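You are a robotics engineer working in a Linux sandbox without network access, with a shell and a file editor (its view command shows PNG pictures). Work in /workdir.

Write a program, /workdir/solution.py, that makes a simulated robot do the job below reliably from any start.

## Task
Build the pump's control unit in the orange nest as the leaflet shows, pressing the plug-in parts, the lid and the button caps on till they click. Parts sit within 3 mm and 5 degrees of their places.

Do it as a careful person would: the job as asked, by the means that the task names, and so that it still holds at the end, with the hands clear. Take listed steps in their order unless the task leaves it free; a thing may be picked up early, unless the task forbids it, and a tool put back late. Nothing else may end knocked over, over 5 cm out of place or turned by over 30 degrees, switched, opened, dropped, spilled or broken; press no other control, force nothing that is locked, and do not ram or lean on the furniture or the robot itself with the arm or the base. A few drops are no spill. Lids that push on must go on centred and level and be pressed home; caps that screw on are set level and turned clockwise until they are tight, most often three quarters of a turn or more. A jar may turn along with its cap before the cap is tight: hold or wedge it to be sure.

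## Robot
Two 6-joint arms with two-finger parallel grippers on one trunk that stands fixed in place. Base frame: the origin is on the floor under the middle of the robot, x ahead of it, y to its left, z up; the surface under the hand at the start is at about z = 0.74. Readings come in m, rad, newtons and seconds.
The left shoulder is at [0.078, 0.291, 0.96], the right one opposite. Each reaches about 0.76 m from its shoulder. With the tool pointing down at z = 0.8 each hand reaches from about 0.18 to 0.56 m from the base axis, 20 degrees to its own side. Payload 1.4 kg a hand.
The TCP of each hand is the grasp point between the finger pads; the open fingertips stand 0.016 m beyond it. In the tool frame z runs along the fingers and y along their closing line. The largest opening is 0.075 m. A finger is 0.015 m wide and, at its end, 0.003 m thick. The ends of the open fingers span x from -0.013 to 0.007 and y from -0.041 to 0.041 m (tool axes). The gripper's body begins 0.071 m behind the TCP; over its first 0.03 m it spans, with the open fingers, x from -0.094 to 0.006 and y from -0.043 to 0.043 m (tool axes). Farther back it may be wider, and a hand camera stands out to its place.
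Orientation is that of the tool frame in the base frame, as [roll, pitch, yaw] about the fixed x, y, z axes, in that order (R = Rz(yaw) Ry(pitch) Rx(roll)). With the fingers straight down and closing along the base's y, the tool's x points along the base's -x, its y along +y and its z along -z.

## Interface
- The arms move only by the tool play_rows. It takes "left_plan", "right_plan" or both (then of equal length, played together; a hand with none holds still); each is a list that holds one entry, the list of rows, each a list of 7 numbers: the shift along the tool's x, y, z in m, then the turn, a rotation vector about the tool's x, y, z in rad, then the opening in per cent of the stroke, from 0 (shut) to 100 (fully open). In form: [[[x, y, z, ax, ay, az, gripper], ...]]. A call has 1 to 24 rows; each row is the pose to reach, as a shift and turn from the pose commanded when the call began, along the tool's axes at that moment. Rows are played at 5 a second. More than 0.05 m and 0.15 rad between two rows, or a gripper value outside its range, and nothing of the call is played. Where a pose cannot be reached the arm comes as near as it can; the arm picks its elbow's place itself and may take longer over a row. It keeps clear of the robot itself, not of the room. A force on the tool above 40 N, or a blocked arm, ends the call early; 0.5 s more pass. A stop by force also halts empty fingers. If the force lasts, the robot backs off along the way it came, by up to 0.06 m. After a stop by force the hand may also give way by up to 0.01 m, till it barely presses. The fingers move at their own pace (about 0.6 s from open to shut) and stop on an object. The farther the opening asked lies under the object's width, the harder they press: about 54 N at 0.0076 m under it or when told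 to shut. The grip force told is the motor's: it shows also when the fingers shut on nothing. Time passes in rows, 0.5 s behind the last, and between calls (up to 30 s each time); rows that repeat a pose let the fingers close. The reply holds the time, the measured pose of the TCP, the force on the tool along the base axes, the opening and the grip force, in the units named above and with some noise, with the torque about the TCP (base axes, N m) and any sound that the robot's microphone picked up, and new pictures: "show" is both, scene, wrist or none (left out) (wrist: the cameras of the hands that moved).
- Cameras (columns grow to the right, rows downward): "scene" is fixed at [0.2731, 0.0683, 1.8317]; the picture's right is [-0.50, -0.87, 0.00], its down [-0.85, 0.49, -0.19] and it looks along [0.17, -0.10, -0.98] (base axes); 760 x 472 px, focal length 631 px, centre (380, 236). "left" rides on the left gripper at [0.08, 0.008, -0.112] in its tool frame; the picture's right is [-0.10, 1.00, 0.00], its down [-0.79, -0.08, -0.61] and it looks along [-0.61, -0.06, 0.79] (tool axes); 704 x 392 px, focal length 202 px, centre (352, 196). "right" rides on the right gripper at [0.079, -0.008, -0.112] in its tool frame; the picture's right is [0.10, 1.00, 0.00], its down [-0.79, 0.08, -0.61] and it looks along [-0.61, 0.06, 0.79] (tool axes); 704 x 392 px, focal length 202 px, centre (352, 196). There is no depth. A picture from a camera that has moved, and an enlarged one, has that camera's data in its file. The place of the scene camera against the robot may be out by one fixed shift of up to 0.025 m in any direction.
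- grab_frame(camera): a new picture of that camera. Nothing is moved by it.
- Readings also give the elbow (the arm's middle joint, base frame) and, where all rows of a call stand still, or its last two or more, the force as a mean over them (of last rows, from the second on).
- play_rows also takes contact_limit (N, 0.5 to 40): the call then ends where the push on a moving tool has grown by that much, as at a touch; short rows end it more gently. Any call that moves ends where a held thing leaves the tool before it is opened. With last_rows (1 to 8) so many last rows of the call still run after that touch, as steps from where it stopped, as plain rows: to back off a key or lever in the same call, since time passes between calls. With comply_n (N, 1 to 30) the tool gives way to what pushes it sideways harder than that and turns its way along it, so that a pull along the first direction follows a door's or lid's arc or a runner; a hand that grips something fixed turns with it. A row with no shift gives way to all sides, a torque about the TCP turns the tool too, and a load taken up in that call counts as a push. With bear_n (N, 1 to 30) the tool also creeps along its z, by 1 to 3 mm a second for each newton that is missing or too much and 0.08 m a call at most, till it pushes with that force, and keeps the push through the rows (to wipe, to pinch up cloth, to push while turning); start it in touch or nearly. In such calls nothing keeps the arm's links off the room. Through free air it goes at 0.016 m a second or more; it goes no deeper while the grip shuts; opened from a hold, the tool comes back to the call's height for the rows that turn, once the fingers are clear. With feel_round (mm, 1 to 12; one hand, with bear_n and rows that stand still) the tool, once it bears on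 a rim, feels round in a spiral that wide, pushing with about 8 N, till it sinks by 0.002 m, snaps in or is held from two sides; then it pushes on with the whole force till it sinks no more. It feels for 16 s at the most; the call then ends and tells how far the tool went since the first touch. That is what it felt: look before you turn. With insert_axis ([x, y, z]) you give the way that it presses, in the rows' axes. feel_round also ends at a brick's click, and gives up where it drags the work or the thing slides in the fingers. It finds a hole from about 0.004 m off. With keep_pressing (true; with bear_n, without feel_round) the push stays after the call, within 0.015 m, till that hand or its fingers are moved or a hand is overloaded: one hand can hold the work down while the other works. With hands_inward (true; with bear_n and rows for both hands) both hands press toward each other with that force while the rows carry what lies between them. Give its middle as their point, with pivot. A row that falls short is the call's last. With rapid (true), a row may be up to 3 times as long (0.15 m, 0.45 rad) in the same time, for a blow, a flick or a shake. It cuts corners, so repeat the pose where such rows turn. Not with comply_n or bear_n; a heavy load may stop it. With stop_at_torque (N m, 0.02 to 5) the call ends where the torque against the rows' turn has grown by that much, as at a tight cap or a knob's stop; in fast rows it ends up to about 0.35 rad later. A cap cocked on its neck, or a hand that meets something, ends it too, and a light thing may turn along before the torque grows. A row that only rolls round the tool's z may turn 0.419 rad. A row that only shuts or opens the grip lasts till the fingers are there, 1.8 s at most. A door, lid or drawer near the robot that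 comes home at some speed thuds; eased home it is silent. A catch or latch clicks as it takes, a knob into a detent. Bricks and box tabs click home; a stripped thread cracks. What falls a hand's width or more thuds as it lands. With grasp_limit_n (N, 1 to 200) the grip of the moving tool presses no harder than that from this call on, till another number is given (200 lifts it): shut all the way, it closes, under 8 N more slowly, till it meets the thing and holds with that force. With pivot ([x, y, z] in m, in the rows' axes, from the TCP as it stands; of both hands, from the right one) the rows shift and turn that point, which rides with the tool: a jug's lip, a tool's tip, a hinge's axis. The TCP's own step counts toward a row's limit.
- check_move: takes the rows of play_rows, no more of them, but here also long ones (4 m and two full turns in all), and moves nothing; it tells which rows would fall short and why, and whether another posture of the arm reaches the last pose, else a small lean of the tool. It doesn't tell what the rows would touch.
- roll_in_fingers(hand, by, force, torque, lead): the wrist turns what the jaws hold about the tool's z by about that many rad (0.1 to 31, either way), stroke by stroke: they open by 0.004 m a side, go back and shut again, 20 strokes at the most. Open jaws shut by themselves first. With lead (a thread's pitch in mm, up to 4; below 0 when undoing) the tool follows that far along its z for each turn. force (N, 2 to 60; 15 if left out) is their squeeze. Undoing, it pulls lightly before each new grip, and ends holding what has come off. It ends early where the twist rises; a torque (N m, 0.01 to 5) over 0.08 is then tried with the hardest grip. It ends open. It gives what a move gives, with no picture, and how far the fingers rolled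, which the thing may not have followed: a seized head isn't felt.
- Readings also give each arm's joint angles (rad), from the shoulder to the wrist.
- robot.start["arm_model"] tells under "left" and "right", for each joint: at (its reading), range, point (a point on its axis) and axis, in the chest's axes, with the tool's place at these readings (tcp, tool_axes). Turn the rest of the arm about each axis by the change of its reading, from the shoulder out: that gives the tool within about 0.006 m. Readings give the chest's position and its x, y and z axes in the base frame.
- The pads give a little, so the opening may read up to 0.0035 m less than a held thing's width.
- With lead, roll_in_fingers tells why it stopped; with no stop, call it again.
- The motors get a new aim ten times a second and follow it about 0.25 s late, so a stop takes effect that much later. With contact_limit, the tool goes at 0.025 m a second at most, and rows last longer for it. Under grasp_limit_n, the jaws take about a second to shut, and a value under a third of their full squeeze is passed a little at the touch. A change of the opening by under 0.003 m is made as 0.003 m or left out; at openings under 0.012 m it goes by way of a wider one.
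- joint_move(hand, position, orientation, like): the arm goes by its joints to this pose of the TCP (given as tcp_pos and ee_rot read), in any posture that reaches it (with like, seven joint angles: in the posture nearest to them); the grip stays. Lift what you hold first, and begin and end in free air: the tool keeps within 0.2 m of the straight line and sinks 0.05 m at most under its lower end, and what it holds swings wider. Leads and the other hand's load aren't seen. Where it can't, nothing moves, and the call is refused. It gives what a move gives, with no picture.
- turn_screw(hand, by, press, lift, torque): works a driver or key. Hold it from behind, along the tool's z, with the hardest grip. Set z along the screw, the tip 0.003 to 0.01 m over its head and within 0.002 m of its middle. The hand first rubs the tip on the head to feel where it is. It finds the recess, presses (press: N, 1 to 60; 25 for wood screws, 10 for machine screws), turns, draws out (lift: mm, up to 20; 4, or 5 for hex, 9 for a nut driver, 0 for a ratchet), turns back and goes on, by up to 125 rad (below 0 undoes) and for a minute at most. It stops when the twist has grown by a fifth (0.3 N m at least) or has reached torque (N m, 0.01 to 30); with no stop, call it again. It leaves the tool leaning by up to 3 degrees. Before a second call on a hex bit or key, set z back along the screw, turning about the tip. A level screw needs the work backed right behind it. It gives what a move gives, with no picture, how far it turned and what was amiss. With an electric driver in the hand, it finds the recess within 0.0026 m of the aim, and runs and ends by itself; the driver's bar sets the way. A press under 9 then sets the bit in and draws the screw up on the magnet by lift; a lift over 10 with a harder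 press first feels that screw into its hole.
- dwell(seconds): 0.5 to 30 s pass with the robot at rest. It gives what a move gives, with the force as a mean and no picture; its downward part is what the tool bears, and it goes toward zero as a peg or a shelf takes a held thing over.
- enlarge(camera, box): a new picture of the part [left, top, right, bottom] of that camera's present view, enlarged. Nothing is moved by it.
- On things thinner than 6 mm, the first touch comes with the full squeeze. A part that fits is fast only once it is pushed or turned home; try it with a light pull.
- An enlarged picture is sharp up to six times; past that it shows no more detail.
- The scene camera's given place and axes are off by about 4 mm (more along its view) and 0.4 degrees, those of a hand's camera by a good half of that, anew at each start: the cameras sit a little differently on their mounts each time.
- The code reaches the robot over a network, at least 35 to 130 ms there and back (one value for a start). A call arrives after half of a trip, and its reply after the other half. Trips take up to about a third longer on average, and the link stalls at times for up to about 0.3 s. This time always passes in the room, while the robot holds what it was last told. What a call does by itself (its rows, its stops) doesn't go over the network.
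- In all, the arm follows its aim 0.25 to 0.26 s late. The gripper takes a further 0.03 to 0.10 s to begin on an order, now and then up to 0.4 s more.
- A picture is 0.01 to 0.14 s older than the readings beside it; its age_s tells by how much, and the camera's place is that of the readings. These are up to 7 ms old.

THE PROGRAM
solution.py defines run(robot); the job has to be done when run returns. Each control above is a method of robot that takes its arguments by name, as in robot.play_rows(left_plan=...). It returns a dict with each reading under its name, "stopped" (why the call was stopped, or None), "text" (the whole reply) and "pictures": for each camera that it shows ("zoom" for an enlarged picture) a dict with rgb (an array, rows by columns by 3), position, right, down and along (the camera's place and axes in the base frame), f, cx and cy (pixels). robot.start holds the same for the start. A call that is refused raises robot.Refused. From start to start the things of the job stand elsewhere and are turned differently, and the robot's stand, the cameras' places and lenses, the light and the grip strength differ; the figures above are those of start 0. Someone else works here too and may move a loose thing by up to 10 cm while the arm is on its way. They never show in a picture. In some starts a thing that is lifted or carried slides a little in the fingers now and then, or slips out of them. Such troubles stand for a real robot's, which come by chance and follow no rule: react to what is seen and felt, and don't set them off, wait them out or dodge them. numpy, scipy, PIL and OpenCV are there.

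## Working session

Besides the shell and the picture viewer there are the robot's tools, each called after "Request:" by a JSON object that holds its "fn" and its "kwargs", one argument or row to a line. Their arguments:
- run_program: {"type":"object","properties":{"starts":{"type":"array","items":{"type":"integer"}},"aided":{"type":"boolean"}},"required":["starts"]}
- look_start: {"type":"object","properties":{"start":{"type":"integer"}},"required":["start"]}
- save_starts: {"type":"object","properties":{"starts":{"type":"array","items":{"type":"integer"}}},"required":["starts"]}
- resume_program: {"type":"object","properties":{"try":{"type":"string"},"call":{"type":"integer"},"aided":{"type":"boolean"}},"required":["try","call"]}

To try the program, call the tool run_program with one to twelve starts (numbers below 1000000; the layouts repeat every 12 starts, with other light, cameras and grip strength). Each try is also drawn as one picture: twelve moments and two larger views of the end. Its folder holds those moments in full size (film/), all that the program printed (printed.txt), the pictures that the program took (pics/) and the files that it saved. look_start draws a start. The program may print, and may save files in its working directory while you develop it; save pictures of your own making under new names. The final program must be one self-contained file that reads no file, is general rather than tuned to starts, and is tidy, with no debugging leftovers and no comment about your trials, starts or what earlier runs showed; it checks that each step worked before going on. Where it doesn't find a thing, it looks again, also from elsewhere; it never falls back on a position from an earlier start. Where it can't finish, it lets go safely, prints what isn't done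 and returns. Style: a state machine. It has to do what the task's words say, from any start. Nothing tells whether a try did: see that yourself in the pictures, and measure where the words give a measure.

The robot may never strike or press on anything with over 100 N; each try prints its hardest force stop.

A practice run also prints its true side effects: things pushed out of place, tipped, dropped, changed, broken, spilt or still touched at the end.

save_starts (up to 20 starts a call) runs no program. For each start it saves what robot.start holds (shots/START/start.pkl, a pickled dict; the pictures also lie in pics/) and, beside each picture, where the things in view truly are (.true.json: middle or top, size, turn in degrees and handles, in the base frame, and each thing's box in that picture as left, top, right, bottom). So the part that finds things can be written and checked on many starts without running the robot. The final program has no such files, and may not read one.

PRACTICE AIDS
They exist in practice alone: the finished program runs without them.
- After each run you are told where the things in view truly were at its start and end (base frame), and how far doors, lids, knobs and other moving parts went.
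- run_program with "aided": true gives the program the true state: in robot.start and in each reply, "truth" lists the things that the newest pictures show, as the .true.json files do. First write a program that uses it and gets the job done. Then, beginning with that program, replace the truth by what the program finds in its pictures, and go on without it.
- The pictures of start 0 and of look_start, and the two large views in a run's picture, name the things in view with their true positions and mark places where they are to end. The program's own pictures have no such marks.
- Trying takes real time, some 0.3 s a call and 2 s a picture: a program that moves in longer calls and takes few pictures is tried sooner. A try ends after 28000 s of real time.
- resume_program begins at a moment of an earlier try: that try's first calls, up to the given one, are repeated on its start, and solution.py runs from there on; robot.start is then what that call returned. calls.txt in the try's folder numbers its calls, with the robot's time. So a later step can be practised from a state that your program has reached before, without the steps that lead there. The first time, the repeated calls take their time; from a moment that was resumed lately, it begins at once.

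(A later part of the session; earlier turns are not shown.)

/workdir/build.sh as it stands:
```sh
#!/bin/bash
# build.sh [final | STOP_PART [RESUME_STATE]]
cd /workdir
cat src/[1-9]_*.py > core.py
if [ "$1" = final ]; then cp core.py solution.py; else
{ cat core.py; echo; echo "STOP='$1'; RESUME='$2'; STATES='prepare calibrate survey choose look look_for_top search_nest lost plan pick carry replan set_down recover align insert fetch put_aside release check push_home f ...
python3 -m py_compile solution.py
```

```bash
cd /workdir && cat dev/t21.py && cat dev/harness.py && nproc
```

```text
from lib import *
import time,multiprocessing as mp
NAMES={'black case':CASE,'heat sink':SINK,'circuit board':BOARD,'capacitor':CAPACITOR,'relay':RELAY,'fuse carrier':FUSE,'number display':DISPLAY,'blue lid':LID,'red button cap':RED_CAP,'yellow button cap':YELLOW_CAP,'white button cap':WHITE_CAP}
D=[(s,)+r for s in range(12,24) for r in load(f'/workdir/runs/019_start{s}/close.pkl')]
def one(i):
    s,n,t,pic,fing,nest=D[i];k=NAMES[n];rng=np.random.default_rng(i)
    T,sc=recognise(k,np.r_[t['centre'][:2]+rng.normal(0,0.004,2),BENCH],fl(pic),[(fing[0],fing[1]),(NEST.solids,nest)],0.025)
    c=apply(T,(k.lo+k.hi)/2);tilt=math.degrees(math.acos(min(1,abs(T[2,2]))))
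    c2=apply(rested(k,T),(k.lo+k.hi)/2)
    return i,T,sc,np.linalg.norm((c2-t['centre'])[:2])*1000,(c[2]-t['centre'][2])*1000,abs(tilt-min(t['tilt'],180-t['tilt']))
if __name__=='__main__':
    t0=time.time();want=sys.argv[1].split(',') if len(sys.argv)>1 else ['']
    idx=[i for i,d in enumerate(D) if any(w in d[1] for w in want)]
    with mp.Pool(2) as p: R=p.map(one,idx)
    pickle.dump(R,open('/tmp/R.pkl','wb'))
    for n in NAMES:
        r=[x for x in R if D[x[0]][1]==n]
        if r: print(f'{n[:9]:9s} xy {np.median([x[3] for x in r]):.1f} dz {np.median([x[4] for x in r]):.1f}+-{np.std([x[4] for x in r]):.1f}',' '.join(f'{x[2]*100:.0f}'+(f'!{x[0]}' if x[3]>2.8 or x[5]>8 or abs(x[4])>3.5 else '') for x in r))
    print(round(time.time()-t0),'s')


# ================= development harness (not part of the final program)
import pickle, os, time, traceback, sys
np.set_printoptions(precision=2, suppress=True, linewidth=200)
_print = print
_trace = open('trace.txt', 'w', buffering=1)
def print(*a, **k):
    _print(*a, file=_trace)
    if str(a[0]).startswith(('gave up', 'Traceback', 'the control')) or 'Error' in str(a[0]): _print(str(a[0])[-500:], *a[1:])
DEV = dict(n=0, calls=0, state='', truth={}, t0=time.time(), clock=0, log=[])
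LIMIT, PART_LIMIT = globals().get('LIMIT', 2200), globals().get('PART_LIMIT', 420)
class Spy:
    def __init__(self, robot):
        self._r = robot; self.start = robot.start; self.Refused = robot.Refused
    def __getattr__(self, name):
        f = getattr(self._r, name)
        def call(**kw):
            DEV['calls'] += 1
            r = f(**kw)
            DEV['clock'] = r.get('clock', DEV['clock'])
            for t in r.get('truth', []) or []:
                DEV['truth'].setdefault(t['name'], []).append((DEV['calls'], t))
            extra = [l for l in r['text'].split('\n') if not l.startswith(('left', 'right', 'chest', 'clock', 'stops so far'))]
            if name in ('play_rows', 'joint_move') and extra: print('      >', DEV['calls'], ' | '.join(extra)[:300])
            DEV['log'].append((DEV['calls'], name, kw, {k: v for k, v in r.items() if k not in ('pictures', 'text')}))
            return r
        return call
_fit = fit
FITS = []
def fit(group, T, picture, others, doubt, reach, axes=np.eye(3)):
    out = _fit(group, T, picture, others, doubt, reach, axes)
    FITS.append((picture, group, T, others, doubt, reach, axes, out, sys._getframe(2 if sys._getframe(1).f_code.co_name == 'fit_part' else 1).f_code.co_name))
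    return out
_develop = Arm.develop
def flush():
    if not FITS: return
    pics = {}
    for f in FITS: pics.setdefault(id(f[0]), []).append(f)
    for fs in pics.values():
        p = fs[0][0]; q = Picture(np.clip(p.rgb, 0, 255).astype('uint8'), p.T, p.f, *p.centre)
        pickle.dump((q, [f[1:] for f in fs]), open(f'fit_{getattr(p, "call", 0):04d}_{DEV["state"]}.pkl', 'wb'))
        best = {}
        for f in fs:
            key = (f[8], f[1][-1][0][0].colour)
            best[key] = max(best.get(key, 0), f[7][1])
        print('      fit', getattr(p, 'call', 0), ' '.join(f'{k[0]}/{k[1]}={v:.2f}' for k, v in best.items()))
    FITS.clear()
def develop(self, shot):
    flush()
    p = _develop(self, shot); p.call = DEV['calls']
    if shot['f'] < 210: pickle.dump((Picture(np.clip(p.rgb, 0, 255).astype('uint8'), p.T, p.f, *p.centre), self.fingers()), open(f'wide_{p.call:04d}.pkl', 'wb'))
    return p
Arm.develop = develop
def dump_state(job, state):
    r = job.robot; job.robot = None
    for a in job.arms: a.robot = None
    class P(pickle.Pickler):
        def persistent_id(self, o):
            if isinstance(o, Kind): return next(k for k, v in globals().items() if v is o and k.isupper())
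    P(open(f'state_{DEV["calls"]:04d}.pkl', 'wb')).dump((job, state.__name__, DEV['calls'], {h: {**r.start['pictures'][h]} for h in SIDE}))
    job.robot = r
    for a in job.arms: a.robot = r
def load_state(path):
    class U(pickle.Unpickler):
        def persistent_load(self, k): return globals()[k]
        def find_class(self, m, n): return globals()[n] if n in globals() and isinstance(globals()[n], type) else super().find_class(m, n)
    return U(open(path, 'rb')).load()
def traced(f):
    @functools.wraps(f)
    def g(job):
        flush(); DEV['state'] = f.__name__
        if f.__name__ != 'choose': dump_state(job, f)
        print(f'[{DEV["calls"]} {DEV["clock"]:.0f}s {time.time() - DEV["t0"]:.0f}r] {f.__name__} {job.part.name if job.part else ""}', flush=True)
        if STOP and f.__name__ == 'plan' and job.part.name == STOP: raise GiveUp('dev stop')
        if DEV['clock'] > LIMIT: raise GiveUp('end')
        if f.__name__ in ('plan', 'align') and DEV['clock'] - DEV.setdefault('t_' + job.part.name, DEV['clock']) > PART_LIMIT: raise GiveUp('dev cap ' + job.part.name)
        out = f(job)
        if f.__name__ in ('plan', 'replan') and job.step and job.step.target is not None:
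            s = job.step; a = s.arm
            def d(T): return f'{(T[:3,3]*1000).round().astype(int)} tilt {math.degrees(math.acos(min(1,-T[2,2])))*np.sign(-T[2,0]):.0f} q {np.degrees(a.joints(T)).round().astype(int)}'
            print(f'      {a.hand} w={s.width*1000:.0f} {d(s.source@s.grip)} -> {"SEAT" if s.final else "bench up=%.1f" % s.target[2,2]} {d(s.target@s.grip)}')
        if f.__name__ == 'calibrate':
            for a in job.arms: print('      ', a.hand, np.degrees(a.offsets), to_twist(a.mount @ inv(camera_mount(a.side))) * 1000)
            e = np.array([to_twist(inv(job.nest) @ a.tool(q) @ a.mount @ s) for a, q, s in job.sightings])
            print('       nest', job.nest[:3, 3] * 1000, round(math.degrees(math.atan2(job.nest[1, 0], job.nest[0, 0])), 1), len(e), 'rms', e[:, :3].std(0) * 1000, np.degrees(e[:, 3:].std(0)))
        return out
    return g
for _n in STATES:
    if hasattr(Job, _n): setattr(Job, _n, traced(getattr(Job, _n)))
_run = run
def run(robot):
    import types
    m = sys.modules.setdefault(Job.__module__, types.ModuleType(Job.__module__)); m.__dict__.update({k: v for k, v in globals().items() if isinstance(v, type)})
    spy = Spy(robot)
    try:
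        if RESUME:
            job, name, DEV['calls'], pics = load_state(RESUME)
            spy.start = {**robot.start, 'pictures': pics}; job.robot = spy
            for a in job.arms: a.robot = spy
            state = getattr(job, name)
        else: job = Job(spy); state = job.prepare
        for _ in range(3):
            try: job.run(state); break
            except GiveUp as e:
                print('gave up:', e)
                if str(e) in ('dev stop', 'end') or job.part is None or job.part.kind.large: break
                job.give_up(e); job.in_hand = None; job.part.place = inv(job.nest) @ job.seat(job.nest); job.stops = 0; state = job.choose
    except Exception:
        print(traceback.format_exc()[-1500:])
    flush()
    pickle.dump((DEV['log'], DEV['truth']), open('log.pkl', 'wb'))
    sys.stdout.flush()
2
```

```bash
cd /workdir && ./build.sh && cd dev && timeout 400 python3 t21.py; timeout 300 python3 t7.py | tail -20
```

```text
black cas xy 1.6 dz 0.2+-0.7 79 68 76 78 59 70 78 58 57 77 76 64
heat sink xy 1.4 dz -0.7+-2.3 64!11 64!21 76 68 74 73 71 67 64 67 27!130 74
circuit b xy 1.5 dz -1.0+-0.7 72 59 66 68 64 67 44 64 65 70 63 63!140
capacitor xy 1.4 dz 0.6+-1.3 69 68 76 63 70 65 75 71 73 75 76 69
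relay     xy 1.6 dz -0.7+-1.0 75 64 73 70 63 58 22 66 67 69 57 58
fuse carr xy 1.4 dz 0.1+-1.9 78 49!12 50 65 70 40 31!75 74 39!99 53 34 55
number di xy 1.0 dz 0.4+-2.0 71 68 68 76 68 63 68 79 73 67!113 74 55
blue lid  xy 1.7 dz -0.6+-0.8 80 77!15 73 80 80 76 77 76 79 75 80 77
red butto xy 1.3 dz -0.1+-0.6 92!7 91 85 77 93 73 77 94 97 95 92 69
yellow bu xy 1.8 dz -0.1+-1.6 86 56 96 97 72 80 71 73 84 86!110 95 61
white but xy 1.3 dz 0.1+-1.0 96 96 95 89 86 89 89 94 95 82 82 83 89 95 95 88 89 93 91 91 90 83 92!134 97
60 s
12 | case: l3>0/e66 | heat: l14 l60>0/e55 | boar: l20 l20>-5/e68 | capa: l20 l20>0/e55 | rela: l22 l22>5/e63 | fuse: r24[50/e38] r24 l12>-5/e50 | disp: r40 l40 l22>-10/e53 | lid: r48 l30>-10/e51 | red : l16>0/e60 | yell: r16 l16>0/e66 | firs: r16 l16>0/e58 | seco: r16>25/e50
13 | case: l3 l3>0/e49 | heat: l60 l60>-5/e66 | boar: l25>15/e55 | capa: l20 l20>-10/e53 | rela: l22 l22>5/e50 | fuse: r19 l24 l24>25/e54 | disp: r40 l22>-15/e48 | lid: r48 l30>-20/e51 | red : l16>0/e63 | yell: l16>0/e58 | firs: r16>25/e58 | seco: l16>-10/e53
14 | case: l3>10/e46 | heat: l60 l60>-5/e56 | boar: l25>20/e45 | capa: r20 r20>-0/e57 | rela: r22 l22>20/e67 | fuse: r24 r12>-10/e54 | disp: r40 r40>30/e59 | lid: r30>-25/e46 | red : r16>25/e54 | yell: r16>20/e49 | firs: r16>-10/e48 | seco: r16>-5/e53
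15 | case: l3>-5/e86 | heat: l60>0/e55 | boar: l20>10/e57 | capa: r20 l20>0/e55 | rela: r22 r22 l13>-5/e82 | fuse: r19 r24 l12>-5/e50 | disp: l40 l22>-10/e53 | lid: r48 l30>-10/e51 | red : l16>0/e60 | yell: r16 l16>0/e66 | firs: r16 l16>0/e58 | seco: r16>25/e51
16 | lid: FETCH r30[23/e56] | case: l3>0/e66 | heat: l14>20/e82 | boar: l25 l20>-5/e68 | capa: l30 l20 l20>0/e55 | rela: r22 r22 l13>-5/e81 | fuse: r24 l12>-5/e50 | disp: l40 l22>-10/e53 | lid: r48 l30>-10/e51 | red : l16>0/e60 | yell: r16 l16>0/e66 | firs: r16 l16>0/e58 | seco: r16[50/e40] l16>0/e55
17 | case: l3>-0/e69 | heat: l60>-5/e47 | boar: l25 l20>-5/e48 | capa: l20 l20>-5/e54 | rela: l24 l22 l13>0/e63 | fuse: l24 l24>25/e58 | disp: r40 r40 l40>20/e46 | lid: r48 l48>25/e58 | red : l16>25/e57 | yell: l16>-5/e54 | firs: l16>-5/e51 | seco: l16>-10/e52
18 | case: r3>10/e58 | heat: l60>30/e52 | boar: l20 r20>-20/e73 | capa: l20 r20>0/e63 | rela: r24 l22 r13>10/e53 | fuse: r24 r12>-5/e59 | disp: r40 r22>-15/e48 | lid: r48>20/e46 | red : r16[35/e45]>35/e59 | yell: r16>-5/e51 | firs: r16>25/e61 | seco: r16>0/e63
19 | lid: FETCH r49[32/e54] | disp: FETCH r50[56/e45] | case: l3>0/e66 | heat: l60>0/e55 | boar: l20>25/e69 | capa: r20 l20>0/e55 | rela: r22 l13>-5/e82 | fuse: l24 l24 l12>-5/e51 | disp: r40 l22>-10/e54 | lid: r48 l30>-10/e51 | red : r16 l16>0/e61 | yell: r16 l16>0/e66 | firs: l16>-10/e58 | seco: l16>0/e56
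20 | disp: FETCH r47[53/e52] | case: l3 l3>-10/e60 | heat: l14>20/e50 | boar: l20 l20>-25/e46 | capa: r30 l20 l20>25/e53 | rela: r22 l13>-10/e55 | fuse: r19 l24 l24>35/e51 | disp: r40 l40>30/e51 | lid: r30 l48>30/e44 | red : r16 l16>-10/e48 | yell: r16>35/e49 | firs: l16>30/e61 | seco: l16>25/e46
21 | seco: FETCH l16[41/e58] | case: l3>10/e84 | heat: l60>0/e65 | boar: l25 l20>-5/e74 | capa: l20 l20>0/e58 | rela: r22 l13>0/e84 | fuse: r19 r24 l12>-5/e60 | disp: r40 r40 l22>-5/e56 | lid: r30 l30>-5/e54 | red : l16>25/e80 | yell: r16[50/e42] l16>0/e65 | firs: r16 l16>0/e70 | seco: l16>0/e63
22 | capa: FETCH l27[47/e53] | case: l3>-10/e52 | heat: l14 l60>0/e54 | boar: l20>-5/e68 | capa: l30 l20 l20>0/e54 | rela: l22 l13>-5/e81 | fuse: l24 l12>-5/e49 | disp: r40 l22>-10/e52 | lid: r48 l30>-10/e50 | red : r16 l16>0/e60 | yell: r16 l16>0/e65 | firs: r16 l16>0/e57 | seco: r16[50/e39] l16>0/e54
23 | case: l3>0/e77 | heat: l60>20/e73 | boar: l25 l20>-5/e74 | capa: r20 l20>0/e58 | rela: r22 l13>0/e84 | fuse: r24 l24 l12>-5/e60 | disp: r40 r40 l22>-5/e56 | lid: r48 l30>-5/e54 | red : l16>0/e70 | yell: r16 l16>0/e65 | firs: r16 l16>0/e70 | seco: l16>-5/e64
```

```bash
cd /workdir && cat src/4_vision.py
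```

```text
# ---------------------------------------------------------------- pictures

BENCH_COLOUR = np.array(LOOKS['bench'][0], np.float32)
TONES = np.array([(0.45, 0.45, 0.45), (1, 0, -1), (-1.4, 2.8, -1.4)], np.float32).T

# Hue, its tolerance (degrees) and the least saturation of the coloured parts.
HUES = {'orange': (22, 9, 0.45), 'green': (138, 35, 0.2), 'yellow': (51, 8, 0.68), 'red': (358, 10, 0.35),
        'brown': (14, 13, 0.22), 'navy': (228, 16, 0.4), 'blue': (194, 16, 0.3)}


class Picture:
    """A picture with its camera's pose."""

    def __init__(self, rgb, T, f, cx, cy):
        self.rgb, self.T, self.f = rgb, T, f
        self.centre = np.array([cx, cy], float)
        self.size = np.array(rgb.shape[1::-1])
        self.eye = T[:3, 3]

    def project(self, points):
        p = (points - self.eye) @ self.T[:3, :3]
        return self.centre + self.f * p[..., :2] / np.maximum(p[..., 2:], 1e-3)

    def rays(self, uv):
        flat = (np.atleast_2d(uv) - self.centre) / self.f
        return unit(np.c_[flat, np.ones(len(flat))] @ self.T[:3, :3].T)

    def contains(self, uv, margin=2):
        return ((uv > margin) & (uv < self.size - margin)).all(-1)

    def grain(self, points):
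        """Metres to a pixel at these points."""
        return np.maximum((points - self.eye) @ self.T[:3, 2], 0.02) / self.f

    def sample(self, uv):
        return cv2.remap(self.rgb, (uv - 0.5).astype(np.float32), None, cv2.INTER_LINEAR,
                         borderMode=cv2.BORDER_REPLICATE)

    def reduced(self, by):
        if by <= 1:
            return self
        w, h = self.size // by
        rgb = cv2.resize(self.rgb[:h * by, :w * by], (w, h), interpolation=cv2.INTER_AREA)
        return Picture(rgb, self.T, self.f / by, *(self.centre / by))

    def covered(self, bodies):
        """The pixels that these bodies fill, with a margin."""
        mask = np.zeros(self.rgb.shape[:2], np.uint8)
        for solids, T in bodies:
            for solid in solids:
                corners = apply(T, solid.corners)
                if self.grain(corners).min() > 0.02 / self.f:
                    cv2.fillConvexPoly(mask, cv2.convexHull(self.project(corners).astype(np.int32)), 1)
        return cv2.dilate(mask, np.ones((7, 7), np.uint8))


def tone(rgb):
    """Brightness, warmth and greenness. The last two count more, since shadows and glare change them less."""
    return np.log(rgb + 15.0) @ TONES


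def shade(colour, normal):
    """The colour that a face is expected to have."""
    up = np.where(normal.any(1), np.clip(normal[:, 2], 0, 1), 1)[:, None]
    return TOPS[colour] * up + SIDES[colour] * (1 - up)


def likeness(rgb, colour):
    """How much each pixel looks like a colour, from 0 to 1."""
    hue, saturation, value = cv2.split(cv2.cvtColor(rgb, cv2.COLOR_RGB2HSV))
    if colour == 'black':
        return np.maximum(ramp(saturation, 0.28, 0.18) * ramp(value, 150, 115), ramp(value, 60, 42))
    if colour == 'white':
        return ramp(saturation, 0.25, 0.15) * ramp(value, 130, 175)
    if colour == 'mirror':
        return np.maximum(ramp(saturation, 0.33, 0.22), ramp(value, 100, 70))
    middle, tolerance, least = HUES[colour]
    like = ramp(np.abs((hue - middle + 180) % 360 - 180), tolerance + 4, tolerance - 2)
    like *= ramp(saturation, least - 0.07, least + 0.07)
    if colour in ('orange', 'brown'):
        like *= ramp(value + 200 * saturation, *((260, 300) if colour == 'orange' else (310, 270)))
    return like


def stripes(rgb):
    """How finely striped a picture is at each pixel, from 0 to 1."""
    grey, patch = np.log(rgb[..., 1] + 15), np.ones((5, 5), np.uint8)
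    depth = cv2.morphologyEx(grey, cv2.MORPH_CLOSE, patch) - cv2.morphologyEx(grey, cv2.MORPH_OPEN, patch)
    return ramp(cv2.medianBlur(depth, 5), 0.08, 0.3)


def resemblance(kind, picture):
    """How much each pixel looks like a part, from 0 to 1."""
    if kind is SINK:
        return np.maximum(stripes(picture.rgb), likeness(picture.rgb, 'white'))
    return likeness(picture.rgb, kind.colour)


def strangeness(kind, picture, bodies):
    """Like resemblance, but only where the known bodies don't explain it. White on bright metal shows as a blemish."""
    v, u = np.nonzero(picture.covered(bodies))
    _, normal, hit = cast(bodies, picture.eye, picture.rays(np.c_[u, v] + 0.5))
    lit_and_shaded = (shade(hit, normal) * np.array([1, 0.6])[:, None, None]).astype(np.float32)
    alike, plate = np.zeros((2, *picture.rgb.shape[:2]), np.float32)
    alike[v, u] = likeness(lit_and_shaded, 'white' if kind is SINK else kind.colour).max(0) > 0.3
    alike[v, u] += np.isin(hit, [COLOURS.index('hidden'), COLOURS.index('mirror')])
    plate[v, u] = (hit == COLOURS.index('metal')) & (normal[:, 2] > 0.9) & (kind is WHITE_CAP)
    plate, brightness = cv2.erode(plate, None), tone(picture.rgb)[..., 0]
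    usual = cv2.GaussianBlur(brightness * plate, (0, 0), 12) / (cv2.GaussianBlur(plate, (0, 0), 12) + 1e-3)
    return resemblance(kind, picture) * (cv2.dilate(alike, None) == 0) + plate * ramp(np.abs(brightness - usual), 0.08, 0.2)


def spot(kind, picture, like, grid, free=1):
    """Blobs of a part's size in a map of its likeness, over the free ones of a grid of points that it may stand on.

    Returns strengths and points, strongest first."""
    cell = np.linalg.norm(grid[0, 1] - grid[0, 0])
    grid = grid + UP * (kind.hi[2] - kind.lo[2]) * (0.7 if kind is SINK else 0.5)
    like = cv2.remap(like.astype(np.float32), (picture.project(grid) - 0.5).astype(np.float32), None, cv2.INTER_LINEAR)
    size = kind.radius / cell
    blob = cv2.GaussianBlur(like * free, (0, 0), 0.5 * size)
    far = int(1.8 * size)
    ring = np.zeros((2 * far + 1,) * 2, np.uint8)
    for angle in np.arange(24) * math.pi / 12:
        ring[far + round(far * math.sin(angle)), far + round(far * math.cos(angle))] = 1
    strength = blob - 0.9 * cv2.dilate(blob, ring)
    peaks = (blob == cv2.dilate(blob, np.ones((far, far), np.uint8))) & (strength > 0.03)
    return sorted(zip(strength[peaks], grid[peaks]), key=lambda lead: -lead[0])


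# ---------------------------------------------------------------- fitting solids to pictures

class Edges:
    """The edges that a picture should show of a group of bodies at pose T, and the change of colour across each."""

    def __init__(self, group, T, picture, others, step):
        points, tangents = [], []
        for solids, place in group:
            eye = apply(inv(T @ place), picture.eye)
            lines = [piece.outline(eye, step) for solid in solids for piece in (solid, solid.hole) if piece]
            points.append(apply(place, np.concatenate([p for line in lines for p in line[0]])))
            tangents.append(np.concatenate([t for line in lines for t in line[1]]) @ place[:3, :3].T)
        points, tangents = np.concatenate(points), np.concatenate(tangents)
        once = np.unique(np.round(points / (0.1 * MM) + 0.01), axis=0, return_index=True)[1]
        points, tangents = points[once], tangents[once]
        bevel = max(solid.bevel for solids, _ in group for solid in solids)
        bodies = [(solids, T @ place) for solids, place in group] + others
        world = apply(T, points)
        keep = np.flatnonzero(picture.contains(picture.project(world)))
        sight = world[keep] - picture.eye
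        clear = cast(bodies, picture.eye, unit(sight))[0] > np.linalg.norm(sight, axis=1) - 0.6 * MM - 3 * bevel
        keep, sight = keep[clear], sight[clear]
        along = tangents[keep] @ T[:3, :3].T
        across = np.cross(unit(sight), along)
        steep = np.linalg.norm(across, axis=1) > 0.25
        across = unit(across) * (0.3 * MM + 0.5 * bevel)
        (_, normal_a, a), (_, normal_b, b) = (cast(bodies, picture.eye, unit(sight + s * across)) for s in (-1, 1))
        change = tone(shade(b, normal_b)) - tone(shade(a, normal_a))
        hidden = (a == COLOURS.index('hidden')) | (b == COLOURS.index('hidden'))
        crease = (a == b) & (np.linalg.norm(normal_a - normal_b, axis=1) > 0.5)
        good = steep & ~hidden & (crease | (np.linalg.norm(change, axis=1) > 0.2))
        self.picture, self.points, self.change = picture, points[keep[good]], change[good]
        against_room = unit(sight)[:, 2] > -0.35
        self.either_way = (crease | against_room | (a == COLOURS.index('mirror')) | (b == COLOURS.index('mirror')))[good]
        world = world[keep[good]]
        self.uv = picture.project(world)
        run = unit(picture.project(world + along[good] * 1e-4) - self.uv)
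        self.normal = np.c_[-run[:, 1], run[:, 0]]
        towards = picture.project(world + across[good]) - self.uv
        self.normal *= np.sign((self.normal * towards).sum(1))[:, None]

    def find(self, reach):
        """Keeps the best few steps in colour within `reach` pixels across each edge."""
        offsets = np.arange(-reach - 3, reach + 4)
        line = self.uv[:, None] + offsets[None, :, None] * self.normal[:, None]
        run = (self.normal[:, ::-1] * [1, -1])[:, None]
        profile = sum(self.picture.sample(line + k * run) for k in (-1.2, 0, 1.2)) / 3
        slope = np.linalg.norm(profile[:, 3:-1] - profile[:, 1:-3], axis=2)
        before, here, after = slope[:, :-2], slope[:, 1:-1], slope[:, 2:]
        change = tone(profile[:, 5:-1]) - tone(profile[:, 1:-5])
        size, wanted = np.linalg.norm(change, axis=2), np.linalg.norm(self.change, axis=1)[:, None]
        agree = np.maximum((unit(change) * unit(self.change)[:, None]).sum(2), 0.75 * self.either_way[:, None])
        strength = np.clip((size - 0.06) / (0.05 + 0.35 * wanted), 0, 1) * (0.08 + 0.92 * agree ** 2)
        strength *= (here > before) & (here >= after)
        place = offsets[3:-3] + 0.5 * (before - after) / np.minimum(before + after - 2 * here, -1e-6)
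        best = np.argsort(-strength, axis=1)[:, :4]
        self.places = np.take_along_axis(place, best, 1)
        self.strengths = np.take_along_axis(strength, best, 1)

    def misfit(self, T, spread):
        """Distances in pixels to the likeliest steps, their weights, and their rates with T's twist."""
        picture = self.picture
        p = (apply(T, self.points) - picture.eye) @ picture.T[:3, :3]
        uv = picture.centre + picture.f * p[:, :2] / p[:, 2:]
        gaps = self.places - ((uv - self.uv) * self.normal).sum(1)[:, None]
        weights = self.strengths / (1 + (gaps / spread) ** 2) ** 2
        pick = np.arange(len(p)), weights.argmax(1)
        pull = np.c_[self.normal, -(self.normal * p[:, :2]).sum(1) / p[:, 2]] * picture.f / p[:, 2:]
        pull = pull @ picture.T[:3, :3].T @ T[:3, :3]
        return gaps[pick], weights[pick], np.c_[pull, np.cross(self.points, pull)]


def alone(kind):
    return [(kind.solids, np.eye(4))]


def measure(group):
    """The middle of a group of bodies, and its diagonal."""
    corners = np.concatenate([apply(place, corners_of(solids)) for solids, place in group])
    return (corners.min(0) + corners.max(0)) / 2, np.linalg.norm(np.ptp(corners, axis=0))


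def fit(group, T, picture, others, doubt, reach, axes=np.eye(3)):
    """Pulls a group's edges onto the picture's from up to `reach` metres off.

    doubt is how far T may be out: three shifts in mm and three turns in degrees, along `axes`.
    Returns the pose and the share of the expected edges that were found."""
    middle, diagonal = measure(group)
    into = axes.T @ T[:3, :3]
    scale = np.block([[into, into @ np.cross(middle, np.eye(3))], [np.zeros((3, 3)), into]])
    scale /= (np.array(doubt) * np.repeat([MM, DEG], 3))[:, None]
    prior, expected = scale.T @ scale, inv(T)
    while True:
        last = reach <= MM
        centre = apply(T, middle)
        view = picture.reduced(int(reach / picture.grain(centre) / 7))
        grain = view.grain(centre)
        edges = Edges(group, T, view, others, diagonal / (70 if last else 40))
        if len(edges.points) < 12:
            return T, 0.0
        edges.find(max(3, int(reach / grain + 1)))
        for part in (0.7, 0.5, 0.35, 0.25, 0.25, 0.25):
            spread = max(part * reach / grain, 1.2)
            apart, found, J = edges.misfit(T, spread)
            weight = found * min(1, 30 / len(found)) / (0.25 * spread) ** 2
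            pull = J.T @ (apart * weight) - prior @ to_twist(expected @ T)
            T = T @ from_twist(np.linalg.solve(J.T @ (J * weight[:, None]) + prior, pull))
        if last:
            return T, edges.misfit(T, max(0.5 * MM / grain, 1.2))[1].mean()
        reach = max(reach / 2.5, MM)


def fit_part(kind, T, picture, others, doubt, reach, axes=np.eye(3)):
    """Like fit, for one part. The heat sink also fits fairly well a fin too far, so its neighbours are tried."""
    setting = picture, others, doubt, reach, axes
    best = fit(alone(kind), T, *setting)
    for fins in (0.5, -0.5, 1, -1, 1, -1) if kind is SINK and np.linalg.norm(T[:3, 1] @ axes * doubt[:3]) > 2 else ():
        other = fit(alone(kind), best[0] @ pose(None, (0, fins * FIN_PITCH, 0)), *setting)
        best = other if other[1] > best[1] + 0.01 else best
    return best


def search(group, guesses, picture, others, reach):
    """Slides each guessed pose over the picture by up to `reach` metres; returns the poses, best first."""
    middle, diagonal = measure(group)
    centre = apply(guesses[0], middle)
    picture = picture.reduced(int(min(diagonal / 32, 2.5 * MM) / picture.grain(centre) + 0.5))
    radius = int(reach / picture.grain(centre)) + 1
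    image = cv2.GaussianBlur(tone(picture.rgb), (0, 0), 0.8)
    slope = np.concatenate([cv2.Sobel(image, cv2.CV_32F, *d) / 8 for d in ((1, 0), (0, 1))], axis=2)
    slope /= np.sqrt((slope ** 2).sum(2, keepdims=True) + 0.05 ** 2)
    slope = np.pad(slope, ((radius, radius), (radius, radius), (0, 0)))
    width = 2 * radius + 1
    away = np.hypot(*np.mgrid[-radius:radius + 1, -radius:radius + 1]) / radius
    results = []
    for T in guesses:
        edges = Edges(group, T, picture, others, diagonal / 20)
        if len(edges.points) < 8:
            continue
        wanted = (edges.normal[:, :, None] * unit(edges.change)[:, None]).reshape(-1, 6).astype(np.float32)
        score = sum(slope[v:v + width, u:u + width] @ w for (u, v), w in zip(edges.uv.astype(int), wanted))
        score = score / (len(wanted) + 8) - 0.05 * away ** 2
        v, u = np.unravel_index(score.argmax(), score.shape)
        centre = apply(T, middle)
        ray = picture.rays(picture.project(centre) + [u - radius, v - radius])[0]
        reached = (centre[2] - picture.eye[2]) / ray[2] if ray[2] < -0.3 else np.linalg.norm(centre - picture.eye)
        results.append((score[v, u], shifted(T, picture.eye + reached * ray - centre)))
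    return [T for _, T in sorted(results, key=lambda result: -result[0])]


def colour_match(kind, T, picture, others):
    """How well the part's main colour fills its faces in the picture without spilling over the bench round them."""
    uv = picture.project(apply(T, kind.corners))
    low, high, border = uv.min(0), uv.max(0), 0.25 * np.ptp(uv, axis=0).max()
    uv = np.stack(np.meshgrid(*np.linspace(low - border, high + border, 40).T), -1).reshape(-1, 2)
    uv = uv[picture.contains(uv)]
    if not len(uv):
        return 0.0
    rays = picture.rays(uv)
    (reach, _, colour), blocked = cast([(kind.solids, T)], picture.eye, rays), cast(others, picture.eye, rays)[0]
    coloured = colour == COLOURS.index(kind.colour)
    mine = coloured & (reach < blocked)
    like = likeness(picture.sample(uv[None]), kind.colour)[0]
    return like[mine].sum() / (max(mine.sum(), 0.7 * coloured.sum()) + 1 + like[np.isinf(reach) & np.isinf(blocked)].sum())


def plausibility(kind, T, picture, others):
    """0 if the part would be inside something else, even were it a little nearer to the camera; else its colour match."""
    core = (kind.lo + kind.hi) / 2 + np.array(list(itertools.product((-0.32, 0, 0.32), repeat=3))) * (kind.hi - kind.lo)
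    core = apply(T, core) + 3 * MM * unit(picture.eye - T[:3, 3])
    gaps = [solid.distance(apply(inv(place), core)) for solids, place in others for solid in solids]
    buried = not kind.large and (np.min(gaps, axis=0) < 0.5 * MM).sum() > 3
    return 0.0 if buried else colour_match(kind, T, picture, others)


def marks_seen(kind, T, picture, others):
    """Above 0 where the marks that should face the camera show a pattern, below 0 where they are plain."""
    evidence = 0.0
    a, b = np.meshgrid(*[np.linspace(-1, 1, 40)] * 2)
    for middle, u, v in kind.marks:
        points = apply(T, middle + np.outer(a, u) + np.outer(b, v))
        sight = points - picture.eye
        uv = picture.project(points)
        seen = picture.contains(uv) & (cast(others, picture.eye, unit(sight))[0] > np.linalg.norm(sight, axis=1))
        if seen.mean() > 0.6 and unit(sight.mean(0)) @ T[:3, :3] @ unit(np.cross(u, v)) < -0.3:
            brightness, warmth, _ = tone(picture.sample(uv[seen][None])[0]).T
            slope = np.c_[a.ravel(), b.ravel(), np.ones(a.size)][seen]
            brightness -= slope @ np.linalg.lstsq(slope, brightness, rcond=None)[0]
            contrast = np.ptp(np.percentile(brightness, (3, 97)))
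            pattern = ramp(warmth.mean(), -0.25, -0.08) if kind is CAPACITOR else ramp(contrast, 0.2, 0.38)
            evidence += 2 * pattern - 1
    return evidence


def recognise(kind, point, picture, others, reach, doubt=(20, 20, 3, 1, 1, 20), tilts=np.zeros((1, 3))):
    """Tries every rest, heading and tilt of a part that lies near a point; returns its pose and a score from 0 to 1."""
    step, more = (7.5 if kind.radius > 0.03 else 15) * DEG, 1 + (len(tilts) > 1)
    guesses = [kind.placed(rest, point, yaw) for rest in kind.rests for yaw in kind.headings(rest, step)]
    guesses = [turned(T, tilt, apply(T, kind.middle)) for T in guesses for tilt in tilts]
    found = search(alone(kind), guesses, picture, others, reach)[:(4 if kind.large else 24) * more ** 2]
    found = found[:5 * more] + sorted(found[5 * more:], key=lambda T: -plausibility(kind, T, picture, others))[:5 * more]
    best = (-1, guesses[0], 0.0)
    for T in found:
        T, share = fit_part(kind, T, picture, others, doubt, (7 if kind.large else 2.5) * MM)
        match = plausibility(kind, T, picture, others)
        merit = share * (match > 0) + 0.4 * match + 0.08 * marks_seen(kind, T, picture, others)
        best = max(best, (merit, T, share * ramp(match, 0.1, 0.35)), key=lambda option: option[0])
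    return best[1:]
```

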